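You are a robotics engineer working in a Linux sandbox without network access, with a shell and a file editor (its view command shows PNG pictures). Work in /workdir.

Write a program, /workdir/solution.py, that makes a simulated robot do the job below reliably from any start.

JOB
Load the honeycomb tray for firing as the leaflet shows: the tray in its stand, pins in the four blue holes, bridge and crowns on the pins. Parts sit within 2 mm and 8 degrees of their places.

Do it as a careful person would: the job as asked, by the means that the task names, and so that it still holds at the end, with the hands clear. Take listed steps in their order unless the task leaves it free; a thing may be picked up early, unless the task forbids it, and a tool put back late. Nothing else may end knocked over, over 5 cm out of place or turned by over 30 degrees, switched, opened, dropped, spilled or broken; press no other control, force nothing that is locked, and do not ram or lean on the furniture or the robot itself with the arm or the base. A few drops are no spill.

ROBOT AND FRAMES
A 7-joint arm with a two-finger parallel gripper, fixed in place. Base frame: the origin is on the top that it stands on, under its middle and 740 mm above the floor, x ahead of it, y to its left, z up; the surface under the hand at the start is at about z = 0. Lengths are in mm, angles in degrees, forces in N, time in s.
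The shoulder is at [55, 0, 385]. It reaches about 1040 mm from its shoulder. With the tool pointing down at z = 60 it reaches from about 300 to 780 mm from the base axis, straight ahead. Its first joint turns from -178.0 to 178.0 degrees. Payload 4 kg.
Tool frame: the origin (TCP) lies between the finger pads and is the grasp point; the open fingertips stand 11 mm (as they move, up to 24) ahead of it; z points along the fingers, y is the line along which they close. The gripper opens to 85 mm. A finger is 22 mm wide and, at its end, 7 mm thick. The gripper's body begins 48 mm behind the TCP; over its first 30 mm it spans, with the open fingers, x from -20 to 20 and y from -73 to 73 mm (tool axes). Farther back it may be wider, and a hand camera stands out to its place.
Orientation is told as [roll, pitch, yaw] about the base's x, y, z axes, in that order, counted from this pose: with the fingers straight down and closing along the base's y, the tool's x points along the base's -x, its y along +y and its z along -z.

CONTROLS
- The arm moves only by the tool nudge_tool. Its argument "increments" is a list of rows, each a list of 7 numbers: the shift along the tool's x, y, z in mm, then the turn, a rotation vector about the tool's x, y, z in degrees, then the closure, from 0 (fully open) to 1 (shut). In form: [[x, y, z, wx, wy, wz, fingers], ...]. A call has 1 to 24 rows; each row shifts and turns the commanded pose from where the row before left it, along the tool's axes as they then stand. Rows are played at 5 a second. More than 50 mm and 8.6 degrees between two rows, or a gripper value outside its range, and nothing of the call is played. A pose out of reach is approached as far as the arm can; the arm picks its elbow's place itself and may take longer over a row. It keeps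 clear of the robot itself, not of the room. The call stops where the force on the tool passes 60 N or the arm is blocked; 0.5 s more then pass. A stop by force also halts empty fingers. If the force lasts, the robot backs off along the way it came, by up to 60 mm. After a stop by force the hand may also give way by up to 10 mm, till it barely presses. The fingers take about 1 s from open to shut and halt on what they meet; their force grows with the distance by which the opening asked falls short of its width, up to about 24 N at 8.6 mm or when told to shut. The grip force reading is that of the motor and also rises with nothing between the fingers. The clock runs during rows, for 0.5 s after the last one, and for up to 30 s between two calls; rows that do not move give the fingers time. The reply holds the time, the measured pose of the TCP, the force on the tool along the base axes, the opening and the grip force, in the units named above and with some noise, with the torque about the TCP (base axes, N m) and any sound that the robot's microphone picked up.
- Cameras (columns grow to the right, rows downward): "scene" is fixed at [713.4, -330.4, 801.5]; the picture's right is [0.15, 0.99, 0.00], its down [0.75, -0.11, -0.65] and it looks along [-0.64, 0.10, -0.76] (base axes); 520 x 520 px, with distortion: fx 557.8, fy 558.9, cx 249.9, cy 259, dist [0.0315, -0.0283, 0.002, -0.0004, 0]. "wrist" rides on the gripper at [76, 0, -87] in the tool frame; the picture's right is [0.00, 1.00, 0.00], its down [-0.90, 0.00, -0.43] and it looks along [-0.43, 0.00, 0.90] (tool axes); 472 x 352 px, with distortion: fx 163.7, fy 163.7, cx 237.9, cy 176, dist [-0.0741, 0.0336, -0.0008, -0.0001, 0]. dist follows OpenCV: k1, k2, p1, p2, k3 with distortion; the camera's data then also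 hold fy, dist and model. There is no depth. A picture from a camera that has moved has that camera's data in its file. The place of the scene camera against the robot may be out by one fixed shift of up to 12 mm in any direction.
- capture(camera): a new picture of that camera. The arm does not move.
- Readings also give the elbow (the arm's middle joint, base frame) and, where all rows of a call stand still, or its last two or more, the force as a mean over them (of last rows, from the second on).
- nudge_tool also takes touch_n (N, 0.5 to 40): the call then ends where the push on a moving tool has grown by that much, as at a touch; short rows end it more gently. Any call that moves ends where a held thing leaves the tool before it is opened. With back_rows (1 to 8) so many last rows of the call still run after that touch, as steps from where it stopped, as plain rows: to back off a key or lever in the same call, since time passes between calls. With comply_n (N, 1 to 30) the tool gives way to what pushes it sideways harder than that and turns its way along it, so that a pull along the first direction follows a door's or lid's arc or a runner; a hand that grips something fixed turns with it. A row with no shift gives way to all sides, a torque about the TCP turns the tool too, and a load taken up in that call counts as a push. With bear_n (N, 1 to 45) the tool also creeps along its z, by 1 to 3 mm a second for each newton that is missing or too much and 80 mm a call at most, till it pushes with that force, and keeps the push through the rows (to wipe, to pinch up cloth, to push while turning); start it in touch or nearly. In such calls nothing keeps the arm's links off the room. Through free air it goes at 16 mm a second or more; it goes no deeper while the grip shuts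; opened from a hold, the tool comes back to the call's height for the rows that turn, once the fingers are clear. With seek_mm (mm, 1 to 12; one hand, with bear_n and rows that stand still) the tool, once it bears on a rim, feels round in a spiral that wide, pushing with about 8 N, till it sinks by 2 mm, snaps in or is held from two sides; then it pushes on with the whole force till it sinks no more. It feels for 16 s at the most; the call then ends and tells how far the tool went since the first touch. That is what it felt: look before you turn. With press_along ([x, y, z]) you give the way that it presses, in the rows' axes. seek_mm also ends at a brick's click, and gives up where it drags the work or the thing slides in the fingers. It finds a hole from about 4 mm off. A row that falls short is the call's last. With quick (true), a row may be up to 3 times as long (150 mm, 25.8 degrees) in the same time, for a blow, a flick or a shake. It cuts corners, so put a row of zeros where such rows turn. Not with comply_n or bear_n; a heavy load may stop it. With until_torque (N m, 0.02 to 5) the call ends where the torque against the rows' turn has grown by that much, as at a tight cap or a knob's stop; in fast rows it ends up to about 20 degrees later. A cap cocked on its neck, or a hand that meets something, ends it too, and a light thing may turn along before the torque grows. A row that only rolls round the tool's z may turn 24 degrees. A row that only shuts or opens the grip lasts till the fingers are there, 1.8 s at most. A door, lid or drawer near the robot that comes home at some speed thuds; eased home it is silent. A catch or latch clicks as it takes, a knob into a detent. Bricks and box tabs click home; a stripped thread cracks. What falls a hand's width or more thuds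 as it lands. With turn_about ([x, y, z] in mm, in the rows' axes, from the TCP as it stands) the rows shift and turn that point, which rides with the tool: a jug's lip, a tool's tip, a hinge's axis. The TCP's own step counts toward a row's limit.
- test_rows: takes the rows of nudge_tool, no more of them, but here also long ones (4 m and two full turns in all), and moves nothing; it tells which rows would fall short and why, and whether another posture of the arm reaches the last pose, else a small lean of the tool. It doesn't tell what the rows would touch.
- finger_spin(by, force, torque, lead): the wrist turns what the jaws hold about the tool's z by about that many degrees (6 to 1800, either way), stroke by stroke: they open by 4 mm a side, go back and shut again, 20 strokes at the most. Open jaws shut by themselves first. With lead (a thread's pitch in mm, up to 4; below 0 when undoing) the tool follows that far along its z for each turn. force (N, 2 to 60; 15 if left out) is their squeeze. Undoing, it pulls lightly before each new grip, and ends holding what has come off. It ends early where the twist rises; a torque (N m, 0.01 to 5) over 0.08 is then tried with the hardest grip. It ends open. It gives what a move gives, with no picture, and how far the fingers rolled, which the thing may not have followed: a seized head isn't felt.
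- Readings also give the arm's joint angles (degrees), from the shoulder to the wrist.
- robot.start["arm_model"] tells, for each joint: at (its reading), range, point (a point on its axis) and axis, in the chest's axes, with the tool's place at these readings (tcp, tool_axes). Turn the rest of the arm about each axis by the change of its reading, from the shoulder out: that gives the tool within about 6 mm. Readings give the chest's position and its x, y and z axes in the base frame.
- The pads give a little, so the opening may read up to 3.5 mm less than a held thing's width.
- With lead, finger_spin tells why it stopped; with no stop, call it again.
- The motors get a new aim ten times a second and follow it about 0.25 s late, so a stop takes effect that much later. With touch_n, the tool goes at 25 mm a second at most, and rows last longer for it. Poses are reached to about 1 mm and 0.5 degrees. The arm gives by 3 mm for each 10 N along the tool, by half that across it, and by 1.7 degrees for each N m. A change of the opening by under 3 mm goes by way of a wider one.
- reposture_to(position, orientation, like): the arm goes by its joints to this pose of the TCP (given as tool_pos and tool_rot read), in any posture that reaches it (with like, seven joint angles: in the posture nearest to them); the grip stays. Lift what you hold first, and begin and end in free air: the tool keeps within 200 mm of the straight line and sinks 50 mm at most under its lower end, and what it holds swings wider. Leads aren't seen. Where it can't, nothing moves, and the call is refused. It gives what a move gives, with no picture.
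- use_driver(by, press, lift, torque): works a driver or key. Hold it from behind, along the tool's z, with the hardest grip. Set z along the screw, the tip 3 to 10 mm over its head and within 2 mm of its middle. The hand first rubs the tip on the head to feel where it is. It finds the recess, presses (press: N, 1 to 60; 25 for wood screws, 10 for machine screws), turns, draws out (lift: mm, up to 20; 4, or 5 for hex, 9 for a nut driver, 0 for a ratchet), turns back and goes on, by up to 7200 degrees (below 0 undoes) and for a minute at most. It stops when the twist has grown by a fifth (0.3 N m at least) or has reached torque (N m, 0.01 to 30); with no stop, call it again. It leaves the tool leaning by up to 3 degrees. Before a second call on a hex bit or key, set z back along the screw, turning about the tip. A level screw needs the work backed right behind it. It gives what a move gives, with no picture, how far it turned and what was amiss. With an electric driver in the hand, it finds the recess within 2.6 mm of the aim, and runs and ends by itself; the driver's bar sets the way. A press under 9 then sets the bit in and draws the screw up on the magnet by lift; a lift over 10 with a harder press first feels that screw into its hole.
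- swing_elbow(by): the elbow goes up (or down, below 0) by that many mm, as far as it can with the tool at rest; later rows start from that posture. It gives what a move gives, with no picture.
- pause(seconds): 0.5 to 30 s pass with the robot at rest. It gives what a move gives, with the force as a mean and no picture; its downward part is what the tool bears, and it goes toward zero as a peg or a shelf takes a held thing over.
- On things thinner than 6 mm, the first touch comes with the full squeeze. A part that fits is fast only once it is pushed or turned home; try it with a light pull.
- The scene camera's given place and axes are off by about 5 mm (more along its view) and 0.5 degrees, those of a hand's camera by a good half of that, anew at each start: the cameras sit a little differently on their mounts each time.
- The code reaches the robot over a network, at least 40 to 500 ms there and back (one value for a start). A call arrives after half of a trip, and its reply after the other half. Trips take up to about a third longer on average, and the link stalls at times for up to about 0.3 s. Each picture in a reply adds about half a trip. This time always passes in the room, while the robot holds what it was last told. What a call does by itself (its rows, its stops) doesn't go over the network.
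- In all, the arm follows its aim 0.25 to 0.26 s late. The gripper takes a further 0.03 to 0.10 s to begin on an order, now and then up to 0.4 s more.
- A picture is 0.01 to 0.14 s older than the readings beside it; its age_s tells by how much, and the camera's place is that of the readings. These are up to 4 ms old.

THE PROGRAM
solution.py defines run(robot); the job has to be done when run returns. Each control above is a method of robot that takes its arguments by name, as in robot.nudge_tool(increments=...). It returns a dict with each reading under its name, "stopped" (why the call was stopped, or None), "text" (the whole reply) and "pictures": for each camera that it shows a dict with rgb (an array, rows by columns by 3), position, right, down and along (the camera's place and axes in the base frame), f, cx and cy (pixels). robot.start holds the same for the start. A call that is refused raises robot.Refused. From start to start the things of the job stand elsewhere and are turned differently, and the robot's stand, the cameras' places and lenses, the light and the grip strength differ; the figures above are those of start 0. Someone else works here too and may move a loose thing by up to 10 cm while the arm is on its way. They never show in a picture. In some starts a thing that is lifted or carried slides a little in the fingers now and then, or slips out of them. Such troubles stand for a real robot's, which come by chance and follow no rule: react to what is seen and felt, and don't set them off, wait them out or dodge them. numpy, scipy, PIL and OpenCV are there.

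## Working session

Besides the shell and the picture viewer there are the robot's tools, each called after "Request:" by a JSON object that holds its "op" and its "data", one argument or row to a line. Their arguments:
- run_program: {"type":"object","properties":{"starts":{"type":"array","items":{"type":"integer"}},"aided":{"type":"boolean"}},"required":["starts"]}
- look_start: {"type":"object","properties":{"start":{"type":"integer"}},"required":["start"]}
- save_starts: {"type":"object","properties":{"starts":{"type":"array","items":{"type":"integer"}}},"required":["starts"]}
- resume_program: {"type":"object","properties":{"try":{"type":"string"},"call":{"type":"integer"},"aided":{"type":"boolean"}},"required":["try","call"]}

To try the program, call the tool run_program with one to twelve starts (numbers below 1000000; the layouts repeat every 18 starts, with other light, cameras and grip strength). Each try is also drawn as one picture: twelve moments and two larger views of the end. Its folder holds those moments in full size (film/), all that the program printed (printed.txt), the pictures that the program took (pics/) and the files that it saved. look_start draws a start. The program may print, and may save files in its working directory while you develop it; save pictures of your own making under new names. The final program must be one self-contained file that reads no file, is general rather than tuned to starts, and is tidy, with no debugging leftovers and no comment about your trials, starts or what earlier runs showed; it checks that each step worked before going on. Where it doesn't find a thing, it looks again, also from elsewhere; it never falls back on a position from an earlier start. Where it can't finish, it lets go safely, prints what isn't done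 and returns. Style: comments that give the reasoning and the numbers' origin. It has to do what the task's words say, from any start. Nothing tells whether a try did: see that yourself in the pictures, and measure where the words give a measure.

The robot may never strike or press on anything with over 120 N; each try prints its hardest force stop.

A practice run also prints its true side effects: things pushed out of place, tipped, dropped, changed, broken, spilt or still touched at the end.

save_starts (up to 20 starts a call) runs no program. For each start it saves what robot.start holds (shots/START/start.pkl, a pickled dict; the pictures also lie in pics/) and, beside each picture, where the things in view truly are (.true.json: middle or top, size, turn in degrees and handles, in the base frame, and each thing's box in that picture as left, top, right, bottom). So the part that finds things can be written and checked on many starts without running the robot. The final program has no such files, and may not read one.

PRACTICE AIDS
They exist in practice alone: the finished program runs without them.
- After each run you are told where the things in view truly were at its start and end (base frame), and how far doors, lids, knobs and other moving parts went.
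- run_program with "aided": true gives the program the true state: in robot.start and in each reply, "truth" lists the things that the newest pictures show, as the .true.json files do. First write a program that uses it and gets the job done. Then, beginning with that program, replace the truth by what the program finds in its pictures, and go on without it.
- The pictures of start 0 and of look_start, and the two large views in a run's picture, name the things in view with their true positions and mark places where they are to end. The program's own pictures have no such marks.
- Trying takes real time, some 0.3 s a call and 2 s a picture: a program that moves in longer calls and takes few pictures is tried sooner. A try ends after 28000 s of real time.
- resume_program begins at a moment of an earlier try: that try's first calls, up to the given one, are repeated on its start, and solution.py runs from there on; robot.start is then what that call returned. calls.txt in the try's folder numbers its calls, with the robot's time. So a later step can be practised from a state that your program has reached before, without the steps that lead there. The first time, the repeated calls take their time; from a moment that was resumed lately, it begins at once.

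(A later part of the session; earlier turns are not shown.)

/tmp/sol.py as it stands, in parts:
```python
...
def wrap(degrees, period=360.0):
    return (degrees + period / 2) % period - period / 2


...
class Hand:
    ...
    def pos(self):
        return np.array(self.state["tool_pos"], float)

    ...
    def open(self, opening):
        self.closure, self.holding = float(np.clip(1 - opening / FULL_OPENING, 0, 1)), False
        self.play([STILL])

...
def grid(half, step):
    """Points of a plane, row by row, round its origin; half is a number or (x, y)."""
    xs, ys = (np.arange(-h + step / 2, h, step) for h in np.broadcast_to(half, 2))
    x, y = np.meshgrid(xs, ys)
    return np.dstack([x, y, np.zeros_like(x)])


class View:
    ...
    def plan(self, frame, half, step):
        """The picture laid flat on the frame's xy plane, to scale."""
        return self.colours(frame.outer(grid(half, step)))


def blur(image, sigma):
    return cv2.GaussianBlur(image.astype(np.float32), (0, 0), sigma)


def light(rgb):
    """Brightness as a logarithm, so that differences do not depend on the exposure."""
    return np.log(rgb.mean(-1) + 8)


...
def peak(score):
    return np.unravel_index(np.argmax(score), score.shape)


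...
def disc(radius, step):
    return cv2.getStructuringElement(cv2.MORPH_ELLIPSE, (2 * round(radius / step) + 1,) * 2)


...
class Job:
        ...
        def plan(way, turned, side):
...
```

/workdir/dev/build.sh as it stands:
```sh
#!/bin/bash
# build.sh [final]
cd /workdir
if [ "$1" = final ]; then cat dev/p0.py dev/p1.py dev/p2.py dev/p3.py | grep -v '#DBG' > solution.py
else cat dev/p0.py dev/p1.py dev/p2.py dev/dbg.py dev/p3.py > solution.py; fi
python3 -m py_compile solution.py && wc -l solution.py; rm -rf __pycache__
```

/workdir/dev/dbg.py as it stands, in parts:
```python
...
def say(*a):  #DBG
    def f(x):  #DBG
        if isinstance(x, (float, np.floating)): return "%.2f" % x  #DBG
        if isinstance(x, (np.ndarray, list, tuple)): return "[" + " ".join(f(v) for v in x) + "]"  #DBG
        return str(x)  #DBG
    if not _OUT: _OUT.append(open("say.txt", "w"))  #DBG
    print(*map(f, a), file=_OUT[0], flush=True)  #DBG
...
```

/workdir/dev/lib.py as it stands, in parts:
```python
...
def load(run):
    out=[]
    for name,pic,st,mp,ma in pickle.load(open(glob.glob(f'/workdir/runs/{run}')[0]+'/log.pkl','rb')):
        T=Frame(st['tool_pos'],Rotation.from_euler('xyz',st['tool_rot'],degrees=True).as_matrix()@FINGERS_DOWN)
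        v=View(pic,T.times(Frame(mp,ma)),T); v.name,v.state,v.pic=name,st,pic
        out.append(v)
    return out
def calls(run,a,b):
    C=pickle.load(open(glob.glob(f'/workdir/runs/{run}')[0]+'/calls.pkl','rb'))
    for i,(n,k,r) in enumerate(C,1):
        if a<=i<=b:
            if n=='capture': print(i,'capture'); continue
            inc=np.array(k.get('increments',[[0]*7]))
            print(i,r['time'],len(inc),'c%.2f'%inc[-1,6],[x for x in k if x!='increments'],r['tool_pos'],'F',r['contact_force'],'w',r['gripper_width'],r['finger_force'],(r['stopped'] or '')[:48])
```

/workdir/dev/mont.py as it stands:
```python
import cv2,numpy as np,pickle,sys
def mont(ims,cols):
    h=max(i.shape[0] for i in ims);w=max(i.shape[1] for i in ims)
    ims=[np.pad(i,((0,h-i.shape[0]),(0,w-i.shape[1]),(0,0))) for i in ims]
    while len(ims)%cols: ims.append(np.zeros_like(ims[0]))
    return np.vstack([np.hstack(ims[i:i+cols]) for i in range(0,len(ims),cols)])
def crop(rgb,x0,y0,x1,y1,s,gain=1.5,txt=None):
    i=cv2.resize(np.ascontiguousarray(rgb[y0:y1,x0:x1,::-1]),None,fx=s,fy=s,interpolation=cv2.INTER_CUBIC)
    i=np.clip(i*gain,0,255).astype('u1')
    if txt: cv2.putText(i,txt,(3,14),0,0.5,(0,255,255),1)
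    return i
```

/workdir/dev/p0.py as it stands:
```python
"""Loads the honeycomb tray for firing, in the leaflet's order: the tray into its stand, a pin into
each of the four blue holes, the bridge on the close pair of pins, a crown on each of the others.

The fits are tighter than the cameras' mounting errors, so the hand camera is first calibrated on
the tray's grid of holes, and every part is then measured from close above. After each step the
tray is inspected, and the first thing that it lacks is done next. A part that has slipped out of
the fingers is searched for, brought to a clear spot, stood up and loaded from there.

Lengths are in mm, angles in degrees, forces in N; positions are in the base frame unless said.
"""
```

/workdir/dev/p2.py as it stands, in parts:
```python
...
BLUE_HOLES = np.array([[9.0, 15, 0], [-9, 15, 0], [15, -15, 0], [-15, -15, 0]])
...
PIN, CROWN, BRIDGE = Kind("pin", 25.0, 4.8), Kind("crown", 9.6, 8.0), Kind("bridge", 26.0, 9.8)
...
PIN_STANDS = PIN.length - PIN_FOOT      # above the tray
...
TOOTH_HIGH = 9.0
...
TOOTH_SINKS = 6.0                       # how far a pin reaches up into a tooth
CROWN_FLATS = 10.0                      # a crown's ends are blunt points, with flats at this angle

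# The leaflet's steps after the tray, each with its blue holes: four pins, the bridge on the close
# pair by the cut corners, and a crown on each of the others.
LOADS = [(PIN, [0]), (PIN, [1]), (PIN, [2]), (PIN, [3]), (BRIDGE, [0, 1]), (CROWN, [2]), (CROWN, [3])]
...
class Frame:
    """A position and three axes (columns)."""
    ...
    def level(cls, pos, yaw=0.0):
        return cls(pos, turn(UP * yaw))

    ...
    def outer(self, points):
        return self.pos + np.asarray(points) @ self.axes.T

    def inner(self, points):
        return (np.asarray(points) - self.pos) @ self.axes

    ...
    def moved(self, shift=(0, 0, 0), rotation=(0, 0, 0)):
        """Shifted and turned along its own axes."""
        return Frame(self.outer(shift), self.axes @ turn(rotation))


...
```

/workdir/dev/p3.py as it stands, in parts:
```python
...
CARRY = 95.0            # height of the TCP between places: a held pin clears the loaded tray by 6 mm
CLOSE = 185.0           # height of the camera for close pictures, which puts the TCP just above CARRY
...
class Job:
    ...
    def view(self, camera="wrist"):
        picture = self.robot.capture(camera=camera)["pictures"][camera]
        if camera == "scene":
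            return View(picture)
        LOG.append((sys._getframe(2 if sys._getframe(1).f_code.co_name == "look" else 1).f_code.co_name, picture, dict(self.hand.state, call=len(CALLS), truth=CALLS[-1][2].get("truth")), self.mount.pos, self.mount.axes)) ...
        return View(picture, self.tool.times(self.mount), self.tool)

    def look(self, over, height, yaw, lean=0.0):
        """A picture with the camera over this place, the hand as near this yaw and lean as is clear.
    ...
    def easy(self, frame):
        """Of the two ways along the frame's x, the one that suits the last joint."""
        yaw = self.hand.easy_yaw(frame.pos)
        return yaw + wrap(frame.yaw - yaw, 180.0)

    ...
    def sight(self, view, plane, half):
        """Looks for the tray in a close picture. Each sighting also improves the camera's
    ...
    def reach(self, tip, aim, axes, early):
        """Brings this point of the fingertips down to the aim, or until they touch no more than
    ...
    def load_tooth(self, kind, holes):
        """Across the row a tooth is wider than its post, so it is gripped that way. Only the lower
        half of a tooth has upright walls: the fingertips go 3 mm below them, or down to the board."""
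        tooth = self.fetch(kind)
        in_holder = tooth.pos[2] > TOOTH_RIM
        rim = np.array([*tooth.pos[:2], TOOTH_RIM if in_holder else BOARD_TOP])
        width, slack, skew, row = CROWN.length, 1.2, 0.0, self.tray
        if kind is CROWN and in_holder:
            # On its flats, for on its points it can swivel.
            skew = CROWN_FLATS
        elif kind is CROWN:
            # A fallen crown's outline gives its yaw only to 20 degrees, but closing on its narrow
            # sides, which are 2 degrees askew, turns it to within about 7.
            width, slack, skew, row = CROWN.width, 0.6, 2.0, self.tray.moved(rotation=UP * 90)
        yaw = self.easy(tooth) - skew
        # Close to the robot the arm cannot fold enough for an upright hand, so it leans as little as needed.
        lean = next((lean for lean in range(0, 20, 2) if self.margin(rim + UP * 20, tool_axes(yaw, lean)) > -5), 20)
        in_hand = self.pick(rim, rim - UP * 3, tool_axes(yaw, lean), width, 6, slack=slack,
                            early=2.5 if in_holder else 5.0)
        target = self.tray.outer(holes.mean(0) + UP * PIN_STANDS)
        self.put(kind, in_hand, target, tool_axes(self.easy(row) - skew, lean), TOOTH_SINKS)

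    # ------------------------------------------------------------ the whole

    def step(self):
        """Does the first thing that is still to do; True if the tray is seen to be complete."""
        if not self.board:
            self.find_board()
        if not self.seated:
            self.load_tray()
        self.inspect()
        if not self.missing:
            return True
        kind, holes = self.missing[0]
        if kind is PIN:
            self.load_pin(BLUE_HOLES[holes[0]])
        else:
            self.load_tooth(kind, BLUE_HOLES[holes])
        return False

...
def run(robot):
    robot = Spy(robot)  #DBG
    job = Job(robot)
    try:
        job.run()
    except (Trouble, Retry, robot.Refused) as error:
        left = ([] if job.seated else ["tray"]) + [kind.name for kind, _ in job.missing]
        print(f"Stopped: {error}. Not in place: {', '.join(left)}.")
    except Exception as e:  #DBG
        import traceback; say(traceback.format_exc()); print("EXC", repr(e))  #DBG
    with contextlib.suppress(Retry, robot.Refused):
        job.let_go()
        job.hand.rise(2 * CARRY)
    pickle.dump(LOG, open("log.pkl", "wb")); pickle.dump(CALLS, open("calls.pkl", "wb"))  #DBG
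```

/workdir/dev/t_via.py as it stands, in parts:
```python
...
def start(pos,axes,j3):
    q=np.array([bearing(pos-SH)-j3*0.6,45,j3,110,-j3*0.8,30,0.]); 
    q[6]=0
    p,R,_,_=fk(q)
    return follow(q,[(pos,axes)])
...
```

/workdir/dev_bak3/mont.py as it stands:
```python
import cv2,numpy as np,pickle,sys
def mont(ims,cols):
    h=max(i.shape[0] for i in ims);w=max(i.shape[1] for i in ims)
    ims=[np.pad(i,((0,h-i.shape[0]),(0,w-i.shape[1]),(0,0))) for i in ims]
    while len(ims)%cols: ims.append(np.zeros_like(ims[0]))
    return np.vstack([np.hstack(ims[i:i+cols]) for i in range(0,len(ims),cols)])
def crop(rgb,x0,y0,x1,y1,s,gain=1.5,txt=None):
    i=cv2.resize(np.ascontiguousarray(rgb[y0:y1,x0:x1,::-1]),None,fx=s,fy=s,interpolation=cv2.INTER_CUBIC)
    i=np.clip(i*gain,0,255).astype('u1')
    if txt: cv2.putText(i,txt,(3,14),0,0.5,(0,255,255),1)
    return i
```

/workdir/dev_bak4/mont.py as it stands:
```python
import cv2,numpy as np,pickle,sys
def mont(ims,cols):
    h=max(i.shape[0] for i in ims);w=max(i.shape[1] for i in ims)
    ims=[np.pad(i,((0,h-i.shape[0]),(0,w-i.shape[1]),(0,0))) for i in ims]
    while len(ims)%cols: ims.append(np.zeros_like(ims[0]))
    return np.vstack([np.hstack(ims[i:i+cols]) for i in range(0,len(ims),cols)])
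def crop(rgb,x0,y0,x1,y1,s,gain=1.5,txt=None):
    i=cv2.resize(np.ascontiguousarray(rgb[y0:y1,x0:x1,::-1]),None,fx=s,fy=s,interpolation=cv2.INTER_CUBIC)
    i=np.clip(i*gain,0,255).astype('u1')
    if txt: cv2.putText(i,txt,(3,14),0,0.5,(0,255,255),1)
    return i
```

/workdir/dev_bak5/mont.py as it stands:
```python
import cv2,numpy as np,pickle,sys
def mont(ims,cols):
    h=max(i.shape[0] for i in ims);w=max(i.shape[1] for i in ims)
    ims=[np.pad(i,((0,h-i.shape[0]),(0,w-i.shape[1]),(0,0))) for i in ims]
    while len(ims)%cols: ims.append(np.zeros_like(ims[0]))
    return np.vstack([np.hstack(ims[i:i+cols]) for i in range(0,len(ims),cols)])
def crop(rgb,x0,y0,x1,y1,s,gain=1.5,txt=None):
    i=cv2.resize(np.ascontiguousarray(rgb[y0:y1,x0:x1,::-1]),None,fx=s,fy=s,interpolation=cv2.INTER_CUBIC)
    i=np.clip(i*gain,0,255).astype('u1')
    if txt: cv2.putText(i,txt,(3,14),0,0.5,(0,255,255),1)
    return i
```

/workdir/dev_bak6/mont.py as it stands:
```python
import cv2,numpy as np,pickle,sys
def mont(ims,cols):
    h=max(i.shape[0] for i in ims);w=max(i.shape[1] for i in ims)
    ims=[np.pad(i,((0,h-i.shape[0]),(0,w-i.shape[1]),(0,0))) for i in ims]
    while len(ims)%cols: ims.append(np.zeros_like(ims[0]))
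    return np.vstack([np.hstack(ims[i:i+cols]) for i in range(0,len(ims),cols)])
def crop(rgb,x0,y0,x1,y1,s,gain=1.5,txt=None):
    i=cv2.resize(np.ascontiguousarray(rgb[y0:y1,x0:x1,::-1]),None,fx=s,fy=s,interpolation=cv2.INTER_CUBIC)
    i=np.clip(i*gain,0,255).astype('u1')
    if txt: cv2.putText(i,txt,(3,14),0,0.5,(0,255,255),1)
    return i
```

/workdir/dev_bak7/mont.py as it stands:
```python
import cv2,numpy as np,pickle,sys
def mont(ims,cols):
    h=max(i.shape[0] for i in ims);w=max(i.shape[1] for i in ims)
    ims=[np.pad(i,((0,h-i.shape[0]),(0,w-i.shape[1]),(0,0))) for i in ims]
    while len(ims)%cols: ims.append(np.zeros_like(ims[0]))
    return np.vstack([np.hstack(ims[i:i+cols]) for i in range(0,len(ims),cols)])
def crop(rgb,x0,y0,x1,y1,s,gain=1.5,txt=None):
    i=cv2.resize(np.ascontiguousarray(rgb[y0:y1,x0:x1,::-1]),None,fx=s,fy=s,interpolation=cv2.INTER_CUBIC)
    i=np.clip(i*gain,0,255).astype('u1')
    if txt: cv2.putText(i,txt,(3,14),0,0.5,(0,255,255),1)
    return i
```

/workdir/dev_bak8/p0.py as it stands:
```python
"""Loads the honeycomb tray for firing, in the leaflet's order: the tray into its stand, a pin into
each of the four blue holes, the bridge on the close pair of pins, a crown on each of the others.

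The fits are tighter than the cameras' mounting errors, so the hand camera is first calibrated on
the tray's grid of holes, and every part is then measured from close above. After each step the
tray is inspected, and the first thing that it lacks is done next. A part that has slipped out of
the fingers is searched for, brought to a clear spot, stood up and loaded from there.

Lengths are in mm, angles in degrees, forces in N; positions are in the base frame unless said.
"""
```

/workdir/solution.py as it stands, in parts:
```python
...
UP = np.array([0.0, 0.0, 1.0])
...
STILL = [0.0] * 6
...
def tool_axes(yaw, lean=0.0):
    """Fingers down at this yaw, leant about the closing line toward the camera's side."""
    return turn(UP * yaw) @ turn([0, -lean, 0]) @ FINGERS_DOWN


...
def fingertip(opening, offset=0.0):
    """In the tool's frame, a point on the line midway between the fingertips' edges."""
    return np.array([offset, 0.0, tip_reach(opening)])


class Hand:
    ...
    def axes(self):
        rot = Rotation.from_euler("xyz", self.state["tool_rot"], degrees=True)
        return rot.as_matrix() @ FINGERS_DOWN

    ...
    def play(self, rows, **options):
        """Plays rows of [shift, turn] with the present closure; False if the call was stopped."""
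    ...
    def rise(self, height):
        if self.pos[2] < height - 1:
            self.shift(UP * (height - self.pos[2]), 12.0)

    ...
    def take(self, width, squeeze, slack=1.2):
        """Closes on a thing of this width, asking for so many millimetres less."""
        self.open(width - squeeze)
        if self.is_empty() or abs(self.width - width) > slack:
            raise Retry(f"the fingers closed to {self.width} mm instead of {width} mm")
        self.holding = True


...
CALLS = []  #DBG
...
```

```bash
cd /workdir && ls runs/065_start65 && python3 - <<'E'
import sys,glob; sys.path.insert(0,'dev')
from mont import *
ims=[cv2.imread(f'runs/065_start65/leaf_{n}.png') for n in ('-150_150','-75_150','0_150','-150_70','-75_70','0_70')]
cv2.imwrite('pics/leaf.png',mont(ims,3))
E
```

```text
calls.pkl
calls.txt
film
film.png
leaf_-150_150.png
leaf_-150_70.png
leaf_-75_150.png
leaf_-75_70.png
leaf_0_150.png
leaf_0_70.png
leaf_75_150.png
log.pkl
pics
printed.txt
say.txt
solution.py
```

View /workdir/pics/leaf.png

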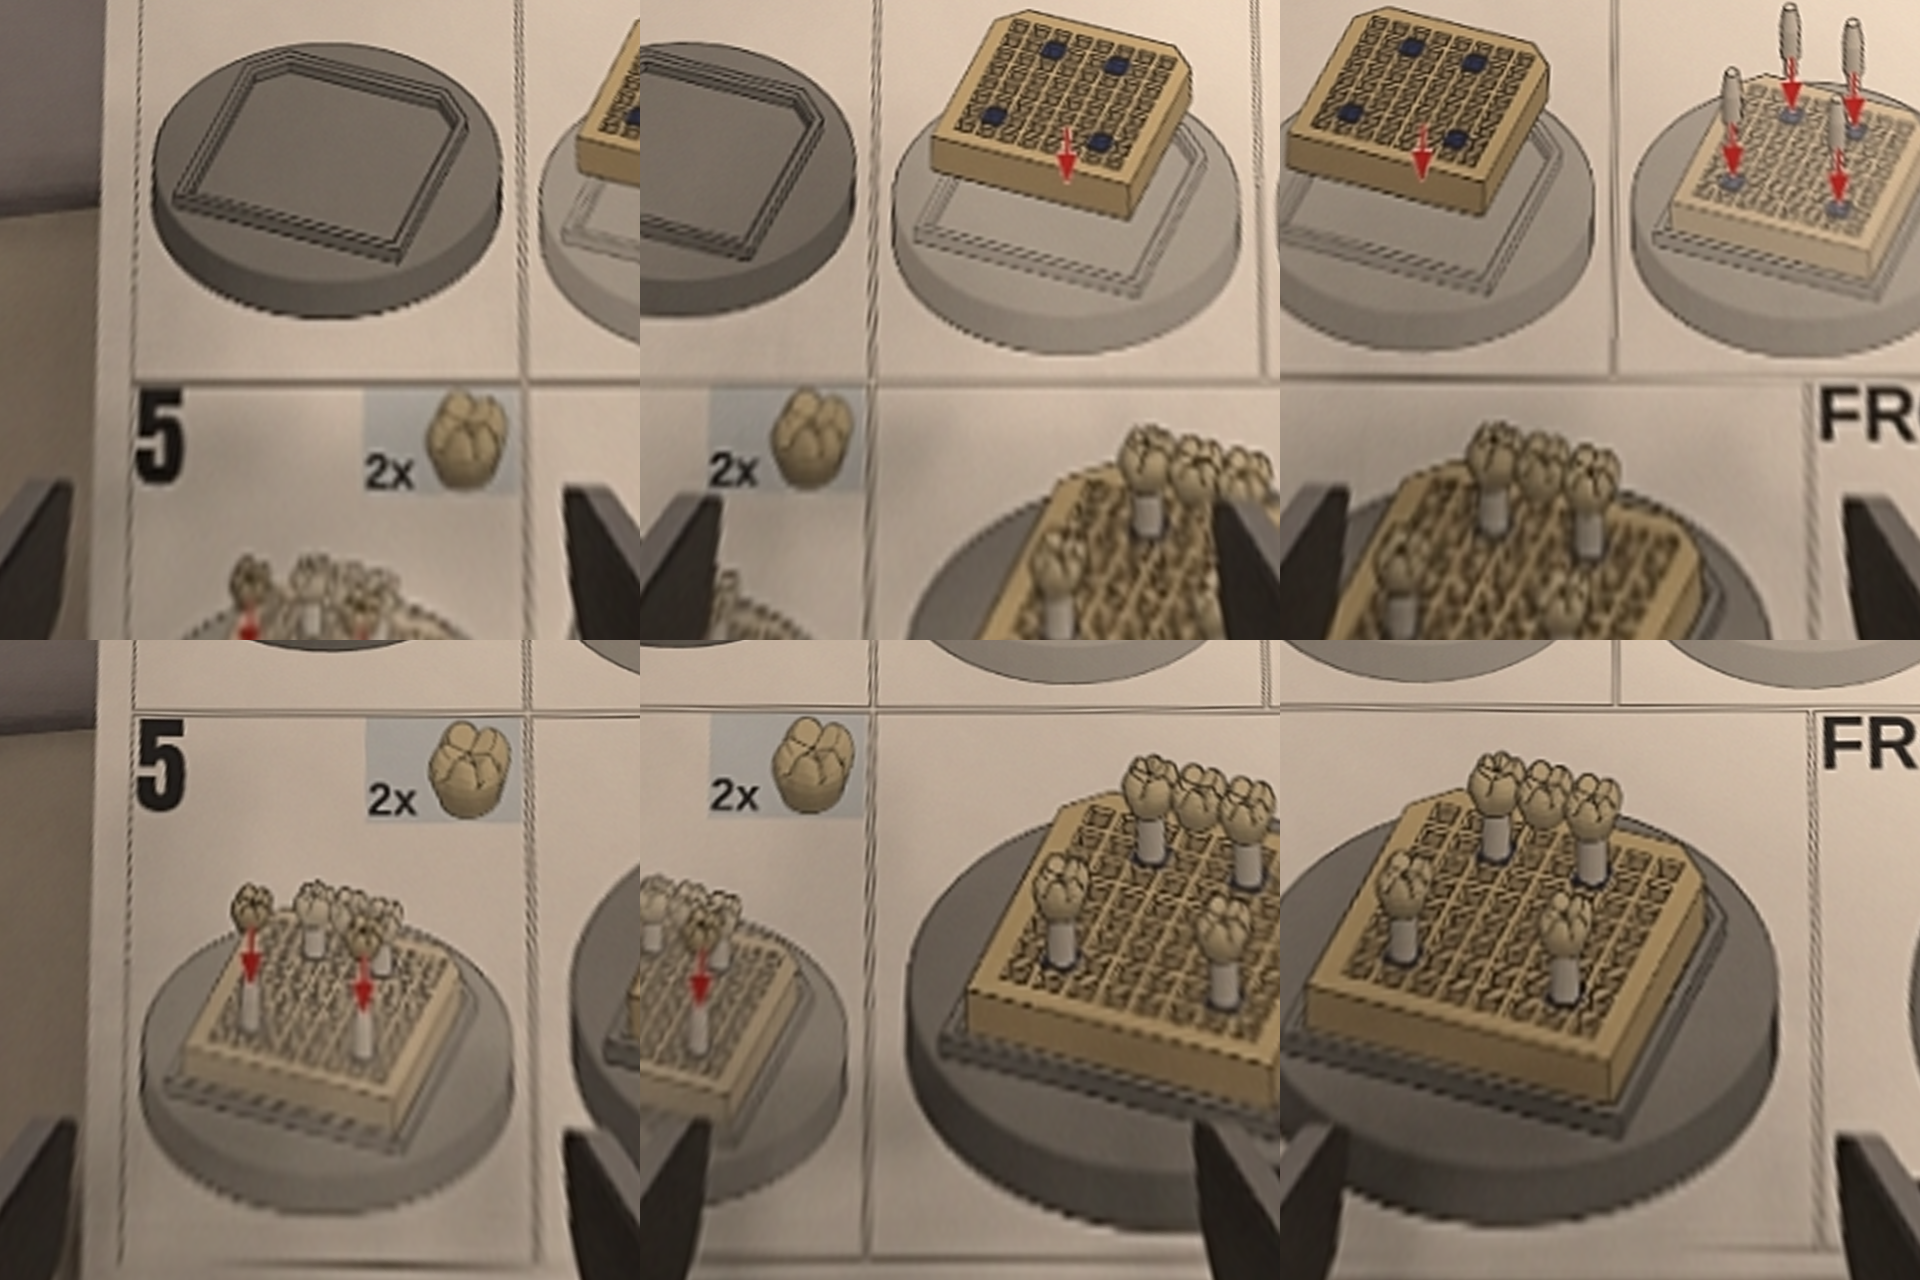

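```bash
cd /workdir && cat > dev/t_groove2.py <<'E'
import sys; sys.argv=sys.argv[:1]
exec(open('/workdir/dev/t_groove.py').read().split("def measure")[0])
def scores(plan,G,r0=1.5,r1=3.3):
    dark=cv2.morphologyEx(blur(light(plan.astype(np.float32)),1.0),cv2.MORPH_BLACKHAT,disc(1.0,step))[14:-14,14:-14]
    pts=grid(3.5,step); r=np.linalg.norm(pts,axis=-1); mask=((r>r0)&(r<r1)).astype(np.float32)
    ang=np.degrees(np.arctan2(pts[...,1],pts[...,0])); out=[]
    for a in range(-180,180):
        d=r*np.radians(abs(wrap(ang[...,None]-a-np.array(G))).min(-1))
        s=cv2.matchTemplate(dark,np.exp(-(d/0.5)**2).astype(np.float32),cv2.TM_CCOEFF_NORMED,mask=mask)
        out.append((s.max(),*peak(s)))
    return np.array(out)
for G in [(0,90,180,243,297),(2,91,180,245,299),(4,90,178,245,297),(2,90,180,248,294),(2,90,180,242,302),(0,92,184,244,298)]:
    res=[]
    for name in ('near','side','fetch'):
        e=[];m=[];sc=[];pos=[]
        for d in D:
            if d['name']!=name: continue
            S=scores(d['plan'],G); A=np.arange(-180,180); i=S[:,0].argmax()
            e.append(wrap(A[i]+135-d['yaw'])); sc.append(S[i,0]); m.append(S[i,0]-S[abs(wrap(A+135-d['yaw']))>20,0].max()); pos.append((S[i,1:]-12)*step)
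        e=np.array(e); ok=abs(e)<20
        res.append('%s wrong %d mean %.1f sd %.1f max %.0f score %.2f/%.2f margin %.2f/%.2f pos %s %s'%(name,(~ok).sum(),e[ok].mean(),e[ok].std(),abs(e[ok]).max(),np.mean(sc),np.min(sc),np.mean(m),np.min(m),np.mean(pos,0).round(2),np.std(pos,0).round(2)))
    print(G,*res,sep='\n   ',flush=True)
E
time python3 dev/t_groove2.py
python3 - <<'E'
import glob,pickle,numpy as np,collections
for f in sorted(glob.glob('/workdir/runs/064*/say.txt')):
    out=[];k=None
    for l in open(f):
        w=l.split()[0]
        if w in('pin','bridge','crown'): out.append(w[0]+':')
        if w=='down': out[-1]+=' %.1f'%float(l.split(']')[0].split()[-1])
        if w=='seek': out[-1]+=' S'
    print(f.split('/')[-2],*[o[:40] for o in out])
rel=[]
for f in sorted(glob.glob('/workdir/runs/0[456]*/calls.pkl')):
    for n,k,r in pickle.load(open(f,'rb')):
        if 'tool_pos' in r and 9<r['gripper_width']<10.6:
            b=[t for t in r.get('truth') or [] if 'bridge' in t['name'] and t['centre'][2]>70]
            if b: rel.append(((b[0]['yaw']-r['tool_rot'][2]+90)%180-90)); break
print(len(rel),np.mean(rel),np.std(rel),np.round(sorted(rel),1))
E
```

```text
(0, 90, 180, 243, 297)
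   near wrong 2 mean 1.3 sd 1.1 max 5 score 0.80/0.68 margin 0.06/0.00 pos [-0.1   0.39] [0.36 0.33]
   side wrong 55 mean 2.7 sd 3.4 max 9 score 0.61/0.43 margin 0.02/0.00 pos [-0.13  0.4 ] [0.72 0.7 ]
   fetch wrong 4 mean 1.6 sd 1.9 max 5 score 0.64/0.43 margin 0.03/0.00 pos [-0.31  0.42] [0.43 0.41]
(2, 91, 180, 245, 299)
   near wrong 0 mean 0.1 sd 1.2 max 4 score 0.80/0.68 margin 0.06/0.01 pos [-0.13  0.38] [0.38 0.33]
   side wrong 52 mean 1.4 sd 3.2 max 8 score 0.61/0.43 margin 0.02/0.00 pos [-0.18  0.43] [0.76 0.7 ]
   fetch wrong 5 mean 0.5 sd 1.8 max 3 score 0.64/0.43 margin 0.03/0.00 pos [-0.36  0.36] [0.43 0.4 ]
Still running in the background as job /tmp/bash_jobs.1000/144efe0d64ff (pid 14549).
```

```bash
kill -- -$(cat /tmp/bash_jobs.1000/144efe0d64ff/pid); cd /workdir; python3 - <<'E'
import pickle,sys,numpy as np,collections
sys.path.insert(0,'/workdir/dev')
from mont import *
D=pickle.load(open('/tmp/groove.pkl','rb'))
ims=[]
runs=sorted({d['run'] for d in D})
for rr in (runs[:6],runs[6:]):
  for name in ('near','side'):
    for r in rr:
        d=[d for d in D if d['run']==r and d['name']==name][3]; p=d['plan'].astype(np.float32); p=p/np.percentile(p,98)*255
        ims.append(crop(p[::-1],12,12,68,68,3.8,1.0,f"{d['run'][4:]} {d['yaw']:.0f} c{d['camyaw']:.0f}"))
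cv2.imwrite('/workdir/pics/groove.png',mont(ims,6))
import glob
for f in sorted(glob.glob('/workdir/runs/064*/say.txt')):
    out=[];k=None
    for l in open(f):
        w=l.split()[0]
        if w in('pin','bridge','crown'): out.append(w[0]+':')
        if w=='down': out[-1]+=' %.1f'%float(l.split(']')[0].split()[-1])
        if w=='seek': out[-1]+=' S'
    print(f.split('/')[-2],*[o[:40] for o in out])
rel=[]
for f in sorted(glob.glob('/workdir/runs/0[456]*/calls.pkl')):
    for n,k,r in pickle.load(open(f,'rb')):
        if 'tool_pos' in r and 9<r['gripper_width']<10.6:
            b=[t for t in r.get('truth') or [] if 'bridge' in t['name'] and t['centre'][2]>70]
            if b: rel.append(((b[0]['yaw']-r['tool_rot'][2]+90)%180-90)); break
print(len(rel),np.mean(rel),np.std(rel),np.round(sorted(rel),1))
E
```

```text
064_start115 p: -7.0 p: -7.1 p: -7.1 p: -7.0 b: -5.5 c: -5.2 c: -6.0
064_start142 p: -8.2 p: -7.7 p: -7.6 p: -7.7 b: -0.3 -0.9 -1.8 -1.8 -1.7 -1.9 -1.9 -1 c: -6.2 c: -5.9
064_start189 p: -7.5 p: -7.5 p: -7.5 p: -7.5 b: -5.8 c: -5.8 c: -1.4 -1.6 -2.8 -2.7 -8.0
064_start40 p: -7.5 p: -7.8 p: -7.9 p: -7.8 b: -5.9 c: -6.4 c: -5.8
064_start44 p: -7.6 p: -7.6 p: -8.2 p: -8.0 b: -6.3 c: -2.0 -7.3 c: -1.1 -1.6 -1.3 -1.3 -6.7
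064_start45 p: -7.8 p: -7.7 p: -7.8 p: -8.1 b: -6.1 c: -6.2 c: -6.0
064_start52 p: -7.9 p: -7.4 p: -7.5 p: -7.8 b: -5.8 c: -5.7 c: -5.9
064_start54 p: -7.6 p: -7.7 p: -7.5 p: -8.1 b: -5.9 c: -5.5 c: -5.7
064_start57 p: -0.3 S p: -7.9 p: -7.8 p: -7.9 b: -6.2 c: -5.9 c: -7.6
064_start63 p: -8.4 p: -8.2 p: -8.1 p: -7.8 b: -6.4 c: -5.9 c: -6.0
064_start65 p: -7.7 p: -8.1 p: -7.9 p: -8.0 b: -6.3 c: -6.3 c: -6.1
064_start84 p: -7.5 p: -7.2 p: -7.7 p: -8.0 b: -5.6 c: -6.0 c: -5.9
46 1.5108695652173914 0.3094372598272171 [0.9 0.9 1.  1.  1.  1.  1.1 1.2 1.2 1.2 1.2 1.3 1.3 1.3 1.3 1.4 1.5 1.5
 1.5 1.5 1.5 1.6 1.6 1.6 1.6 1.6 1.6 1.6 1.6 1.7 1.7 1.7 1.7 1.7 1.8 1.8
 1.8 1.8 1.8 1.8 1.8 1.9 1.9 1.9 2.  2.1]
```

View /workdir/pics/groove.png

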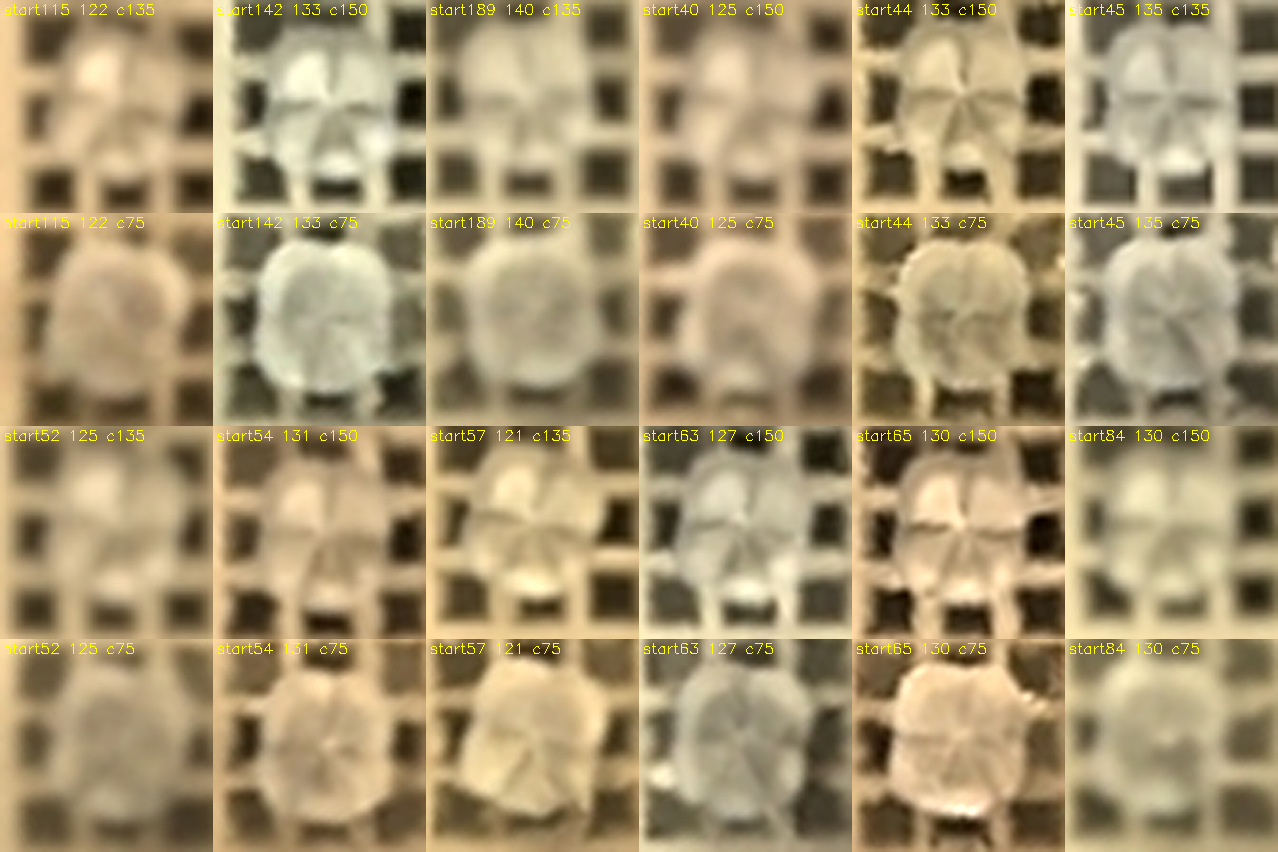

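```bash
cd /workdir && cat > dev/t_groove3.py <<'E'
import sys; sys.argv=sys.argv[:1]
exec(open('/workdir/dev/t_groove.py').read().split("def measure")[0])
cv2.setNumThreads(1)
pts=grid(3.5,step); r=np.linalg.norm(pts,axis=-1); ang=np.degrees(np.arctan2(pts[...,1],pts[...,0]))
A=np.r_[-20:21,160:201]
def run(G,r0,r1,wid=0.5,rad=1.0):
    mask=((r>r0)&(r<r1)).astype(np.float32)
    P=[np.exp(-(r*np.radians(abs(wrap(ang[...,None]-a-np.array(G))).min(-1))/wid)**2).astype(np.float32) for a in A]
    R={}
    for d in D:
        if d['name'] not in ('near','side'): continue
        dark=cv2.morphologyEx(blur(light(d['plan'].astype(np.float32)),1.0),cv2.MORPH_BLACKHAT,disc(rad,step))[18:-18,18:-18]
        S=np.array([cv2.matchTemplate(dark,p,cv2.TM_CCOEFF_NORMED,mask=mask).max() for p in P]); i=S.argmax()
        R.setdefault(d['name'],[]).append((S[i],wrap(A[i]+135-d['yaw']),S[:41].max()-S[41:].max(),d['yaw']-135))
    print(G,r0,r1,wid,rad)
    for n,v in R.items():
        v=np.array(v)
        for lo,hi in((0,.6),(.6,.65),(.65,.7),(.7,.75),(.75,1)):
            s=v[(v[:,0]>=lo)&(v[:,0]<hi)]
            if len(s):
                e=s[abs(s[:,1])<90,1]
                print('  ',n,lo,len(s),'flipped',len(s)-len(e),'mean %.1f sd %.1f max %.0f'%(e.mean(),e.std(),abs(e).max()) if len(e) else '','margin %.2f min %.2f'%(s[:,2].mean(),s[:,2].min()),flush=True)
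run((2,91,180,245,299),1.5,3.3)
run((2,91,180,245,299),1.5,3.5,0.45)
E
time python3 dev/t_groove3.py; python3 -c "
import pickle;s=pickle.load(open('/workdir/shots/0/start.pkl','rb'));print(s['arm_model']['range'])"
```

```text
(2, 91, 180, 245, 299) 1.5 3.3 0.5 1.0
   near 0.65 2 flipped 0 mean 0.5 sd 1.5 max 2 margin 0.15 min 0.12
   near 0.7 11 flipped 0 mean -0.2 sd 1.0 max 2 margin 0.24 min 0.10
   near 0.75 83 flipped 0 mean 0.2 sd 1.2 max 4 margin 0.27 min 0.14
   side 0 51 flipped 14 mean 1.7 sd 9.8 max 31 margin 0.05 min -0.11
   side 0.6 11 flipped 0 mean -0.3 sd 3.6 max 7 margin 0.15 min 0.01
   side 0.65 17 flipped 0 mean 1.1 sd 2.3 max 5 margin 0.16 min 0.02
   side 0.7 13 flipped 0 mean 1.2 sd 3.2 max 8 margin 0.20 min 0.13
   side 0.75 4 flipped 0 mean 4.5 sd 2.5 max 7 margin 0.24 min 0.22
(2, 91, 180, 245, 299) 1.5 3.5 0.45 1.0
   near 0.65 6 flipped 0 mean 0.0 sd 1.2 max 2 margin 0.21 min 0.09
   near 0.7 13 flipped 0 mean 0.2 sd 1.5 max 4 margin 0.26 min 0.18
   near 0.75 77 flipped 0 mean 0.3 sd 1.0 max 3 margin 0.28 min 0.15
   side 0 51 flipped 12 mean 0.5 sd 7.2 max 25 margin 0.07 min -0.12
   side 0.6 16 flipped 0 mean 0.3 sd 2.9 max 7 margin 0.16 min 0.01
   side 0.65 18 flipped 0 mean 0.9 sd 2.8 max 7 margin 0.18 min 0.08
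   side 0.7 8 flipped 0 mean 1.6 sd 1.7 max 4 margin 0.23 min 0.14
   side 0.75 3 flipped 0 mean 5.0 sd 2.2 max 7 margin 0.24 min 0.22
[[-175.0, 175.0], [-126.0, 126.0], [-175.0, 175.0], [2.0, 145.0], [-175.0, 175.0], [-117.0, 117.0], [-175.0, 175.0]]
real	1m14.666s
user	1m14.286s
sys	0m0.304s
```

```bash
cd /workdir && cat > dev/t_groove4.py <<'E'
import sys; sys.argv=sys.argv[:1]
exec(open('/workdir/dev/t_groove.py').read().split("def measure")[0])
cv2.setNumThreads(1)
pts=grid(3.5,step); r=np.linalg.norm(pts,axis=-1); ang=np.degrees(np.arctan2(pts[...,1],pts[...,0]))
A=np.r_[-20:21,160:201]
def run(G,r0,r1,wid=0.5,rad=1.0,mode='bh'):
    mask=((r>r0)&(r<r1))
    P=[np.exp(-(r*np.radians(abs(wrap(ang[...,None]-a-np.array(G))).min(-1))/wid)**2) for a in A]
    P=[((p-p[mask].mean())*mask/p[mask].var()/mask.sum()).astype(np.float32) for p in P]
    R={}
    for d in D:
        if d['name'] not in ('near','side','nearer'): continue
        im=blur(light(d['plan'].astype(np.float32)),1.0)
        dark=(cv2.morphologyEx(im,cv2.MORPH_BLACKHAT,disc(rad,step)) if mode=='bh' else -im)[19:-19,19:-19]
        S=np.array([cv2.matchTemplate(dark,p,cv2.TM_CCORR).max() for p in P]); i=S.argmax()
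        R.setdefault(d['name'],[]).append((S[i],wrap(A[i]+135-d['yaw']),1-S[41:].max()/S[:41].max(),d['yaw']-135))
    print(G,r0,r1,wid,rad,mode)
    for n,v in R.items():
        v=np.array(v); e=v[:,1]; ok=abs(e)<90
        print('  ',n,'amp',np.percentile(v[:,0],[0,5,25,50,75,95,100]).round(3),'flipped',(~ok).sum(),'mean %.1f sd %.1f max %.0f'%(e[ok].mean(),e[ok].std(),abs(e[ok]).max()),'margin',np.percentile(v[:,2],[0,50]).round(2),flush=True)
        if n=='side':
            s=v[np.argsort(-v[:,0])[:14]]; print('      ',[(round(a,3),int(b)) for a,b in s[:,:2].tolist()])
run((2,91,180,245,299),1.5,3.3)
run((2,91,180,245,299),1.2,3.0)
run((2,91,180,245,299),1.5,3.3,0.5,1.25)
run((2,91,180,245,299),1.5,3.3,0.6,1.0,'raw')
E
time python3 dev/t_groove4.py
```

```text
(2, 91, 180, 245, 299) 1.5 3.3 0.5 1.0 bh
   near amp [0.049 0.061 0.076 0.109 0.135 0.167 0.19 ] flipped 7 mean -0.4 sd 6.4 max 33 margin [-0.08  0.28]
   side amp [0.033 0.038 0.052 0.063 0.085 0.11  0.14 ] flipped 19 mean -0.9 sd 10.8 max 33 margin [-1.3   0.16]
       [(0.14, -150), (0.118, 4), (0.115, -180), (0.114, -1), (0.111, -1), (0.109, 22), (0.108, 0), (0.105, 17), (0.105, -33), (0.104, -2), (0.104, 15), (0.103, -2), (0.102, 2), (0.099, -168)]
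   nearer amp [0.075 0.08  0.094 0.119 0.143 0.18  0.209] flipped 7 mean 0.4 sd 7.6 max 32 margin [-0.24  0.28]
(2, 91, 180, 245, 299) 1.2 3.0 0.5 1.0 bh
   near amp [0.048 0.06  0.074 0.105 0.131 0.166 0.186] flipped 1 mean -0.4 sd 4.4 max 33 margin [-0.08  0.33]
   side amp [0.031 0.034 0.047 0.06  0.077 0.111 0.116] flipped 17 mean 1.3 sd 8.5 max 31 margin [-0.65  0.17]
       [(0.116, -2), (0.115, 4), (0.114, 0), (0.114, -1), (0.112, -147), (0.11, 1), (0.103, -3), (0.101, -4), (0.099, 4), (0.097, 0), (0.096, -169), (0.092, 3), (0.091, 18), (0.091, 8)]
   nearer amp [0.071 0.077 0.092 0.117 0.139 0.179 0.21 ] flipped 0 mean -0.0 sd 4.7 max 32 margin [0.02 0.33]
(2, 91, 180, 245, 299) 1.5 3.3 0.5 1.25 bh
   near amp [0.064 0.078 0.092 0.131 0.155 0.192 0.217] flipped 7 mean 0.9 sd 7.6 max 32 margin [-0.16  0.26]
   side amp [0.039 0.047 0.064 0.083 0.104 0.13  0.186] flipped 18 mean -0.5 sd 12.3 max 33 margin [-1.86  0.16]
       [(0.186, -149), (0.134, 160), (0.134, -1), (0.132, 15), (0.131, 0), (0.129, 1), (0.129, 4), (0.127, -33), (0.125, -2), (0.122, -2), (0.121, -2), (0.12, -167), (0.119, 23), (0.118, -161)]
   nearer amp [0.09  0.103 0.116 0.136 0.164 0.22  0.246] flipped 10 mean 1.6 sd 10.7 max 31 margin [-0.53  0.29]
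(2, 91, 180, 245, 299) 1.5 3.3 0.6 1.0 raw
   near amp [0.123 0.146 0.168 0.203 0.235 0.285 0.305] flipped 1 mean 1.1 sd 5.3 max 27 margin [-0.14  0.4 ]
   side amp [0.074 0.09  0.114 0.139 0.158 0.189 0.244] flipped 10 mean 1.7 sd 12.0 max 33 margin [-0.42  0.24]
       [(0.244, -149), (0.232, 19), (0.217, 25), (0.215, -161), (0.2, 0), (0.186, 0), (0.185, -33), (0.183, 28), (0.182, 25), (0.182, 4), (0.182, 2), (0.181, 7), (0.18, -1), (0.178, 0)]
   nearer amp [0.164 0.174 0.197 0.214 0.246 0.306 0.354] flipped 1 mean 1.8 sd 7.5 max 29 margin [-0.23  0.4 ]
real	0m53.560s
user	0m53.435s
sys	0m0.166s
```

```bash
cd /workdir && cat > dev/t_groove5.py <<'E'
import sys; sys.argv=sys.argv[:1]
exec(open('/workdir/dev/t_groove.py').read().split("def measure")[0])
cv2.setNumThreads(1)
pts=grid(3.5,step); r=np.linalg.norm(pts,axis=-1); ang=np.degrees(np.arctan2(pts[...,1],pts[...,0]))
A=np.r_[-20:21,160:201]; G=(2,91,180,245,299)
mask=((r>1.5)&(r<3.3)).astype(np.float32)
P=[np.exp(-(r*np.radians(abs(wrap(ang[...,None]-a-np.array(G))).min(-1))/0.5)**2).astype(np.float32) for a in A]
R={}
for d in D:
    if d['name'] not in ('near','side'): continue
    im=blur(light(d['plan'].astype(np.float32)),1.0)[18:-18,18:-18]
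    dark=cv2.morphologyEx(im,cv2.MORPH_BLACKHAT,disc(1.0,step))
    S=np.array([cv2.matchTemplate(dark,p,cv2.TM_CCOEFF_NORMED,mask=mask) for p in P]); i,y,x=peak(S)
    w=np.s_[y:y+28,x:x+28]
    R.setdefault(d['name'],[]).append((S[i,y,x],wrap(A[i]+135-d['yaw']),dark[w][mask>0].std(),im[w][mask>0].std(),im[w][mask>0].mean()))
n,s=np.array(R['near']),np.array(R['side'])
for name,f in (('fit',lambda v:v[:,0]),('fit*dark',lambda v:v[:,0]*v[:,2]),('fit2*dark',lambda v:v[:,0]**2*v[:,2]),('fit*im',lambda v:v[:,0]*v[:,3]),('mean',lambda v:v[:,4])):
    pick=f(s)>f(n); e=np.where(pick,s[:,1],n[:,1])
    print(name,'side chosen',pick.sum(),'errors',s[pick,1],'max',abs(e).max(),'near',np.percentile(f(n),[0,5,50]).round(3),'side',np.percentile(f(s),[50,95,100]).round(3))
E
python3 dev/t_groove5.py; grep -n "def tooth_way" -B3 dev/p2.py; grep -n "DBG" dev/p2.py | cut -c1-120
```

```text
fit side chosen 2 errors [7. 2.] max 7.0 near [0.678 0.712 0.81 ] side [0.589 0.745 0.796]
fit*dark side chosen 1 errors [-1.] max 4.0 near [0.017 0.021 0.037] side [0.02  0.037 0.041]
fit2*dark side chosen 0 errors [] max 4.0 near [0.013 0.015 0.03 ] side [0.012 0.025 0.029]
fit*im side chosen 4 errors [ 0.  1. -1.  1.] max 4.0 near [0.049 0.058 0.079] side [0.051 0.073 0.082]
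mean side chosen 0 errors [] max 4.0 near [4.489 4.555 4.754] side [4.404 4.541 4.637]
477-    return pin.yaw + 180.0 * np.argmax(fits)
478-
479-
480:def tooth_way(view, tooth, kind, any_way):
330:    pocket.info = (best[0], use.mean(), x[3], np.median(abs(design @ x - offset)[use]))  #DBG
476:    say("   pin fits", fits)  #DBG
493:    say("   stance hollow", hollow, "grooves", 100 * grooves)  #DBG
```

```bash
cd /workdir && python3 - <<'E'
def sub(p,old,new):
    s=open(p).read(); assert s.count(old)==1,(p,old,s.count(old)); open(p,'w').write(s.replace(old,new))
sub('dev/p2.py','''CROWN_FLATS = 10.0                      # a crown's ends are blunt points, with flats at this angle
''','''CROWN_FLATS = 10.0                      # a crown's ends are blunt points, with flats at this angle
BRIDGE_FLATS = 1.5                      # the same for the bridge's long sides
CROWN_GROOVES = (2, 91, 180, 245, 299)  # in the tray's frame: the leaflet shows three cusps facing its -y
''')
sub('dev/p2.py','''def tooth_way(view, tooth, kind, any_way):''','''def fit_grooves(view, guess):
    """A crown's frame from the grooves in its top, given a guess that is good to 2 mm and, but for
    a half turn, to 20 degrees. Also gives how well they fit (to 1) and how clearly they show."""
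    step, yaws = 0.25, np.r_[-20:21, 160:201]
    dark = cv2.morphologyEx(blur(light(view.plan(guess, 5.5, step)), 1.0), cv2.MORPH_BLACKHAT, disc(1, step))
    x, y, _ = np.moveaxis(grid(3.5, step), -1, 0)
    radius, angles = np.hypot(x, y), np.degrees(np.arctan2(y, x))[..., None] - CROWN_GROOVES
    ring = (radius > 1.5) & (radius < 3.3)      # farther out, the tray's holes would pass for grooves
    patterns = [np.exp(-(radius * np.radians(abs(wrap(angles - yaw)).min(-1)) / 0.5) ** 2) for yaw in yaws]
    fits = np.array([cv2.matchTemplate(dark, np.float32(pattern), cv2.TM_CCOEFF_NORMED, mask=np.float32(ring))
                     for pattern in patterns])
    fits[~np.isfinite(fits)] = 0
    best, row, col = peak(fits)
    fit, contrast = fits[best, row, col], dark[row:row + len(ring), col:col + len(ring)][ring].std()
    return guess.moved(grid(2 + step / 2, step)[row, col], UP * yaws[best]), fit, fit ** 2 * contrast


def tooth_way(view, tooth, kind, any_way):''')
sub('dev/p3.py','''CROWN.length, 1.2, 0.0, self.tray''','''CROWN.length, 1.2, BRIDGE_FLATS, self.tray''')
sub('dev/p3.py','''    # ------------------------------------------------------------ the whole
''','''    def turn_crown(self, crown, swing):
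        """Grips a crown by its flats, as on its post, and turns it on its pin."""
        hand, rim = self.hand, crown.pos - UP * TOOTH_HIGH
        yaw = self.easy(crown.moved(rotation=UP * swing / 2)) - swing / 2 - CROWN_FLATS
        hand.rise(CARRY)
        hand.open(CROWN.length + 8)
        self.reach(fingertip(CROWN.length), rim - UP * 3, tool_axes(yaw), 2.5)
        hand.take(CROWN.length, 6)
        count = int(abs(swing) / 5) + 1
        hand.play([[0, 0, 0, *hand.axes.T @ UP * swing / count]] * count + [STILL], comply_n=30)
        hand.open(hand.width + 7)

    def check_crown(self, hole):
        """Nothing keeps a crown from turning on its one pin. True if it faces right within 4 of the 8
        degrees allowed; else it is turned. Lit grooves fit by 0.7 or more, and give it to about 1.2."""
        top, sights = self.tray.moved(hole + UP * (PIN_STANDS - TOOTH_SINKS + TOOTH_HIGH)), []
        # From some sides the hand shades the grooves, so before a crown is touched the clearest picture decides.
        for change in (0, 45, -45):
            sights.append(fit_grooves(self.look(top.pos, CLOSE - 40, self.board.yaw + change), top))
            crown, fit, _ = max(sights, key=lambda sight: sight[2])
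            swing = wrap(self.tray.yaw - crown.yaw)
            say("grooves", change, wrap(sights[-1][0].yaw - 135), sights[-1][1], 100 * sights[-1][2], top.inner(sights[-1][0].pos), [wrap(t["yaw"] - 135) for t in CALLS[-1][2].get("truth") or [] if "crown" in t["name"] and np.linalg.norm((top.pos - t["centre"])[:2]) < 5])  #DBG
            if fit > 0.65 and abs(swing) < 4:
                return True
        if fit < 0.65:
            print("A crown's grooves do not show, so its turn is unchecked.")
            return True
        print(f"Turning a crown by {swing:.0f} degrees.")
        strokes = 1 if abs(swing) < 90 else 2           # the last joint has no room for a half turn
        for stroke in range(strokes):
            self.turn_crown(crown.moved(rotation=UP * swing * stroke / strokes), swing / strokes)
        return False

    # ------------------------------------------------------------ the whole
''')
sub('dev/p3.py','''        if not self.missing:
            return True
''','''        if not self.missing:
            return all(self.check_crown(BLUE_HOLES[holes[0]]) for kind, holes in LOADS if kind is CROWN)
''')
sub('dev/p3.py','''Not in place: {', '.join(left)}.")''','''Not in place: {', '.join(left or ['a turned crown'])}.")''')
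sub('dev/p0.py','''tray is inspected, and the first thing that it lacks is done next. A part that has slipped out of
the fingers is searched for, brought to a clear spot, stood up and loaded from there.
''','''tray is inspected, and the first thing that it lacks is done next. A part that has slipped out of
the fingers is searched for, brought to a clear spot, stood up and loaded from there. Last, each
crown's turn on its pin is measured, and put right if need be.
''')
E
cat > dev/x_twist2.py <<'E'


# ---- practice harness: mis-turns the crowns on their pins, then lets the job put them right
_run = Job.run
def _twist_run(self):
    _run(self)
    hand, rs = self.hand, np.random.RandomState(int(abs(self.robot.start["tool_pos"][0]) * 10) + 1)
    def truth(top):
        ts = [t for t in CALLS[-1][2].get("truth") or [] if "crown" in t["name"] and np.linalg.norm((top - t["centre"])[:2]) < 6]
        return ts[0] if ts else None
    for rep in range(2):
        for hole in BLUE_HOLES[2:]:
            top = self.tray.outer(hole + UP * (PIN_STANDS + 3))
            t = truth(top)
            if not t: continue
            swing = rs.choice([-1, 1]) * rs.uniform(5, 16) + 180 * (rs.rand() < 0.4)
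            swing = wrap(swing); n = 1 if abs(swing) < 90 else 2
            for k in range(n):
                self.turn_crown(Frame.level(top, t["yaw"] + k * swing / n), swing / n)
            say("TWIST", swing, wrap(truth(top)["yaw"] - 135), truth(top)["centre"], truth(top)["tilt"], hand.state["contact_force"])
        _run(self)
        say("RESULT", [(wrap(t["yaw"] - 135), t["tilt"]) for t in CALLS[-1][2].get("truth") or [] if "crown" in t["name"]])
Job.run = _twist_run
E
bash dev/build.sh && cat dev/x_twist2.py >> solution.py
```

```text
1649 solution.py
```

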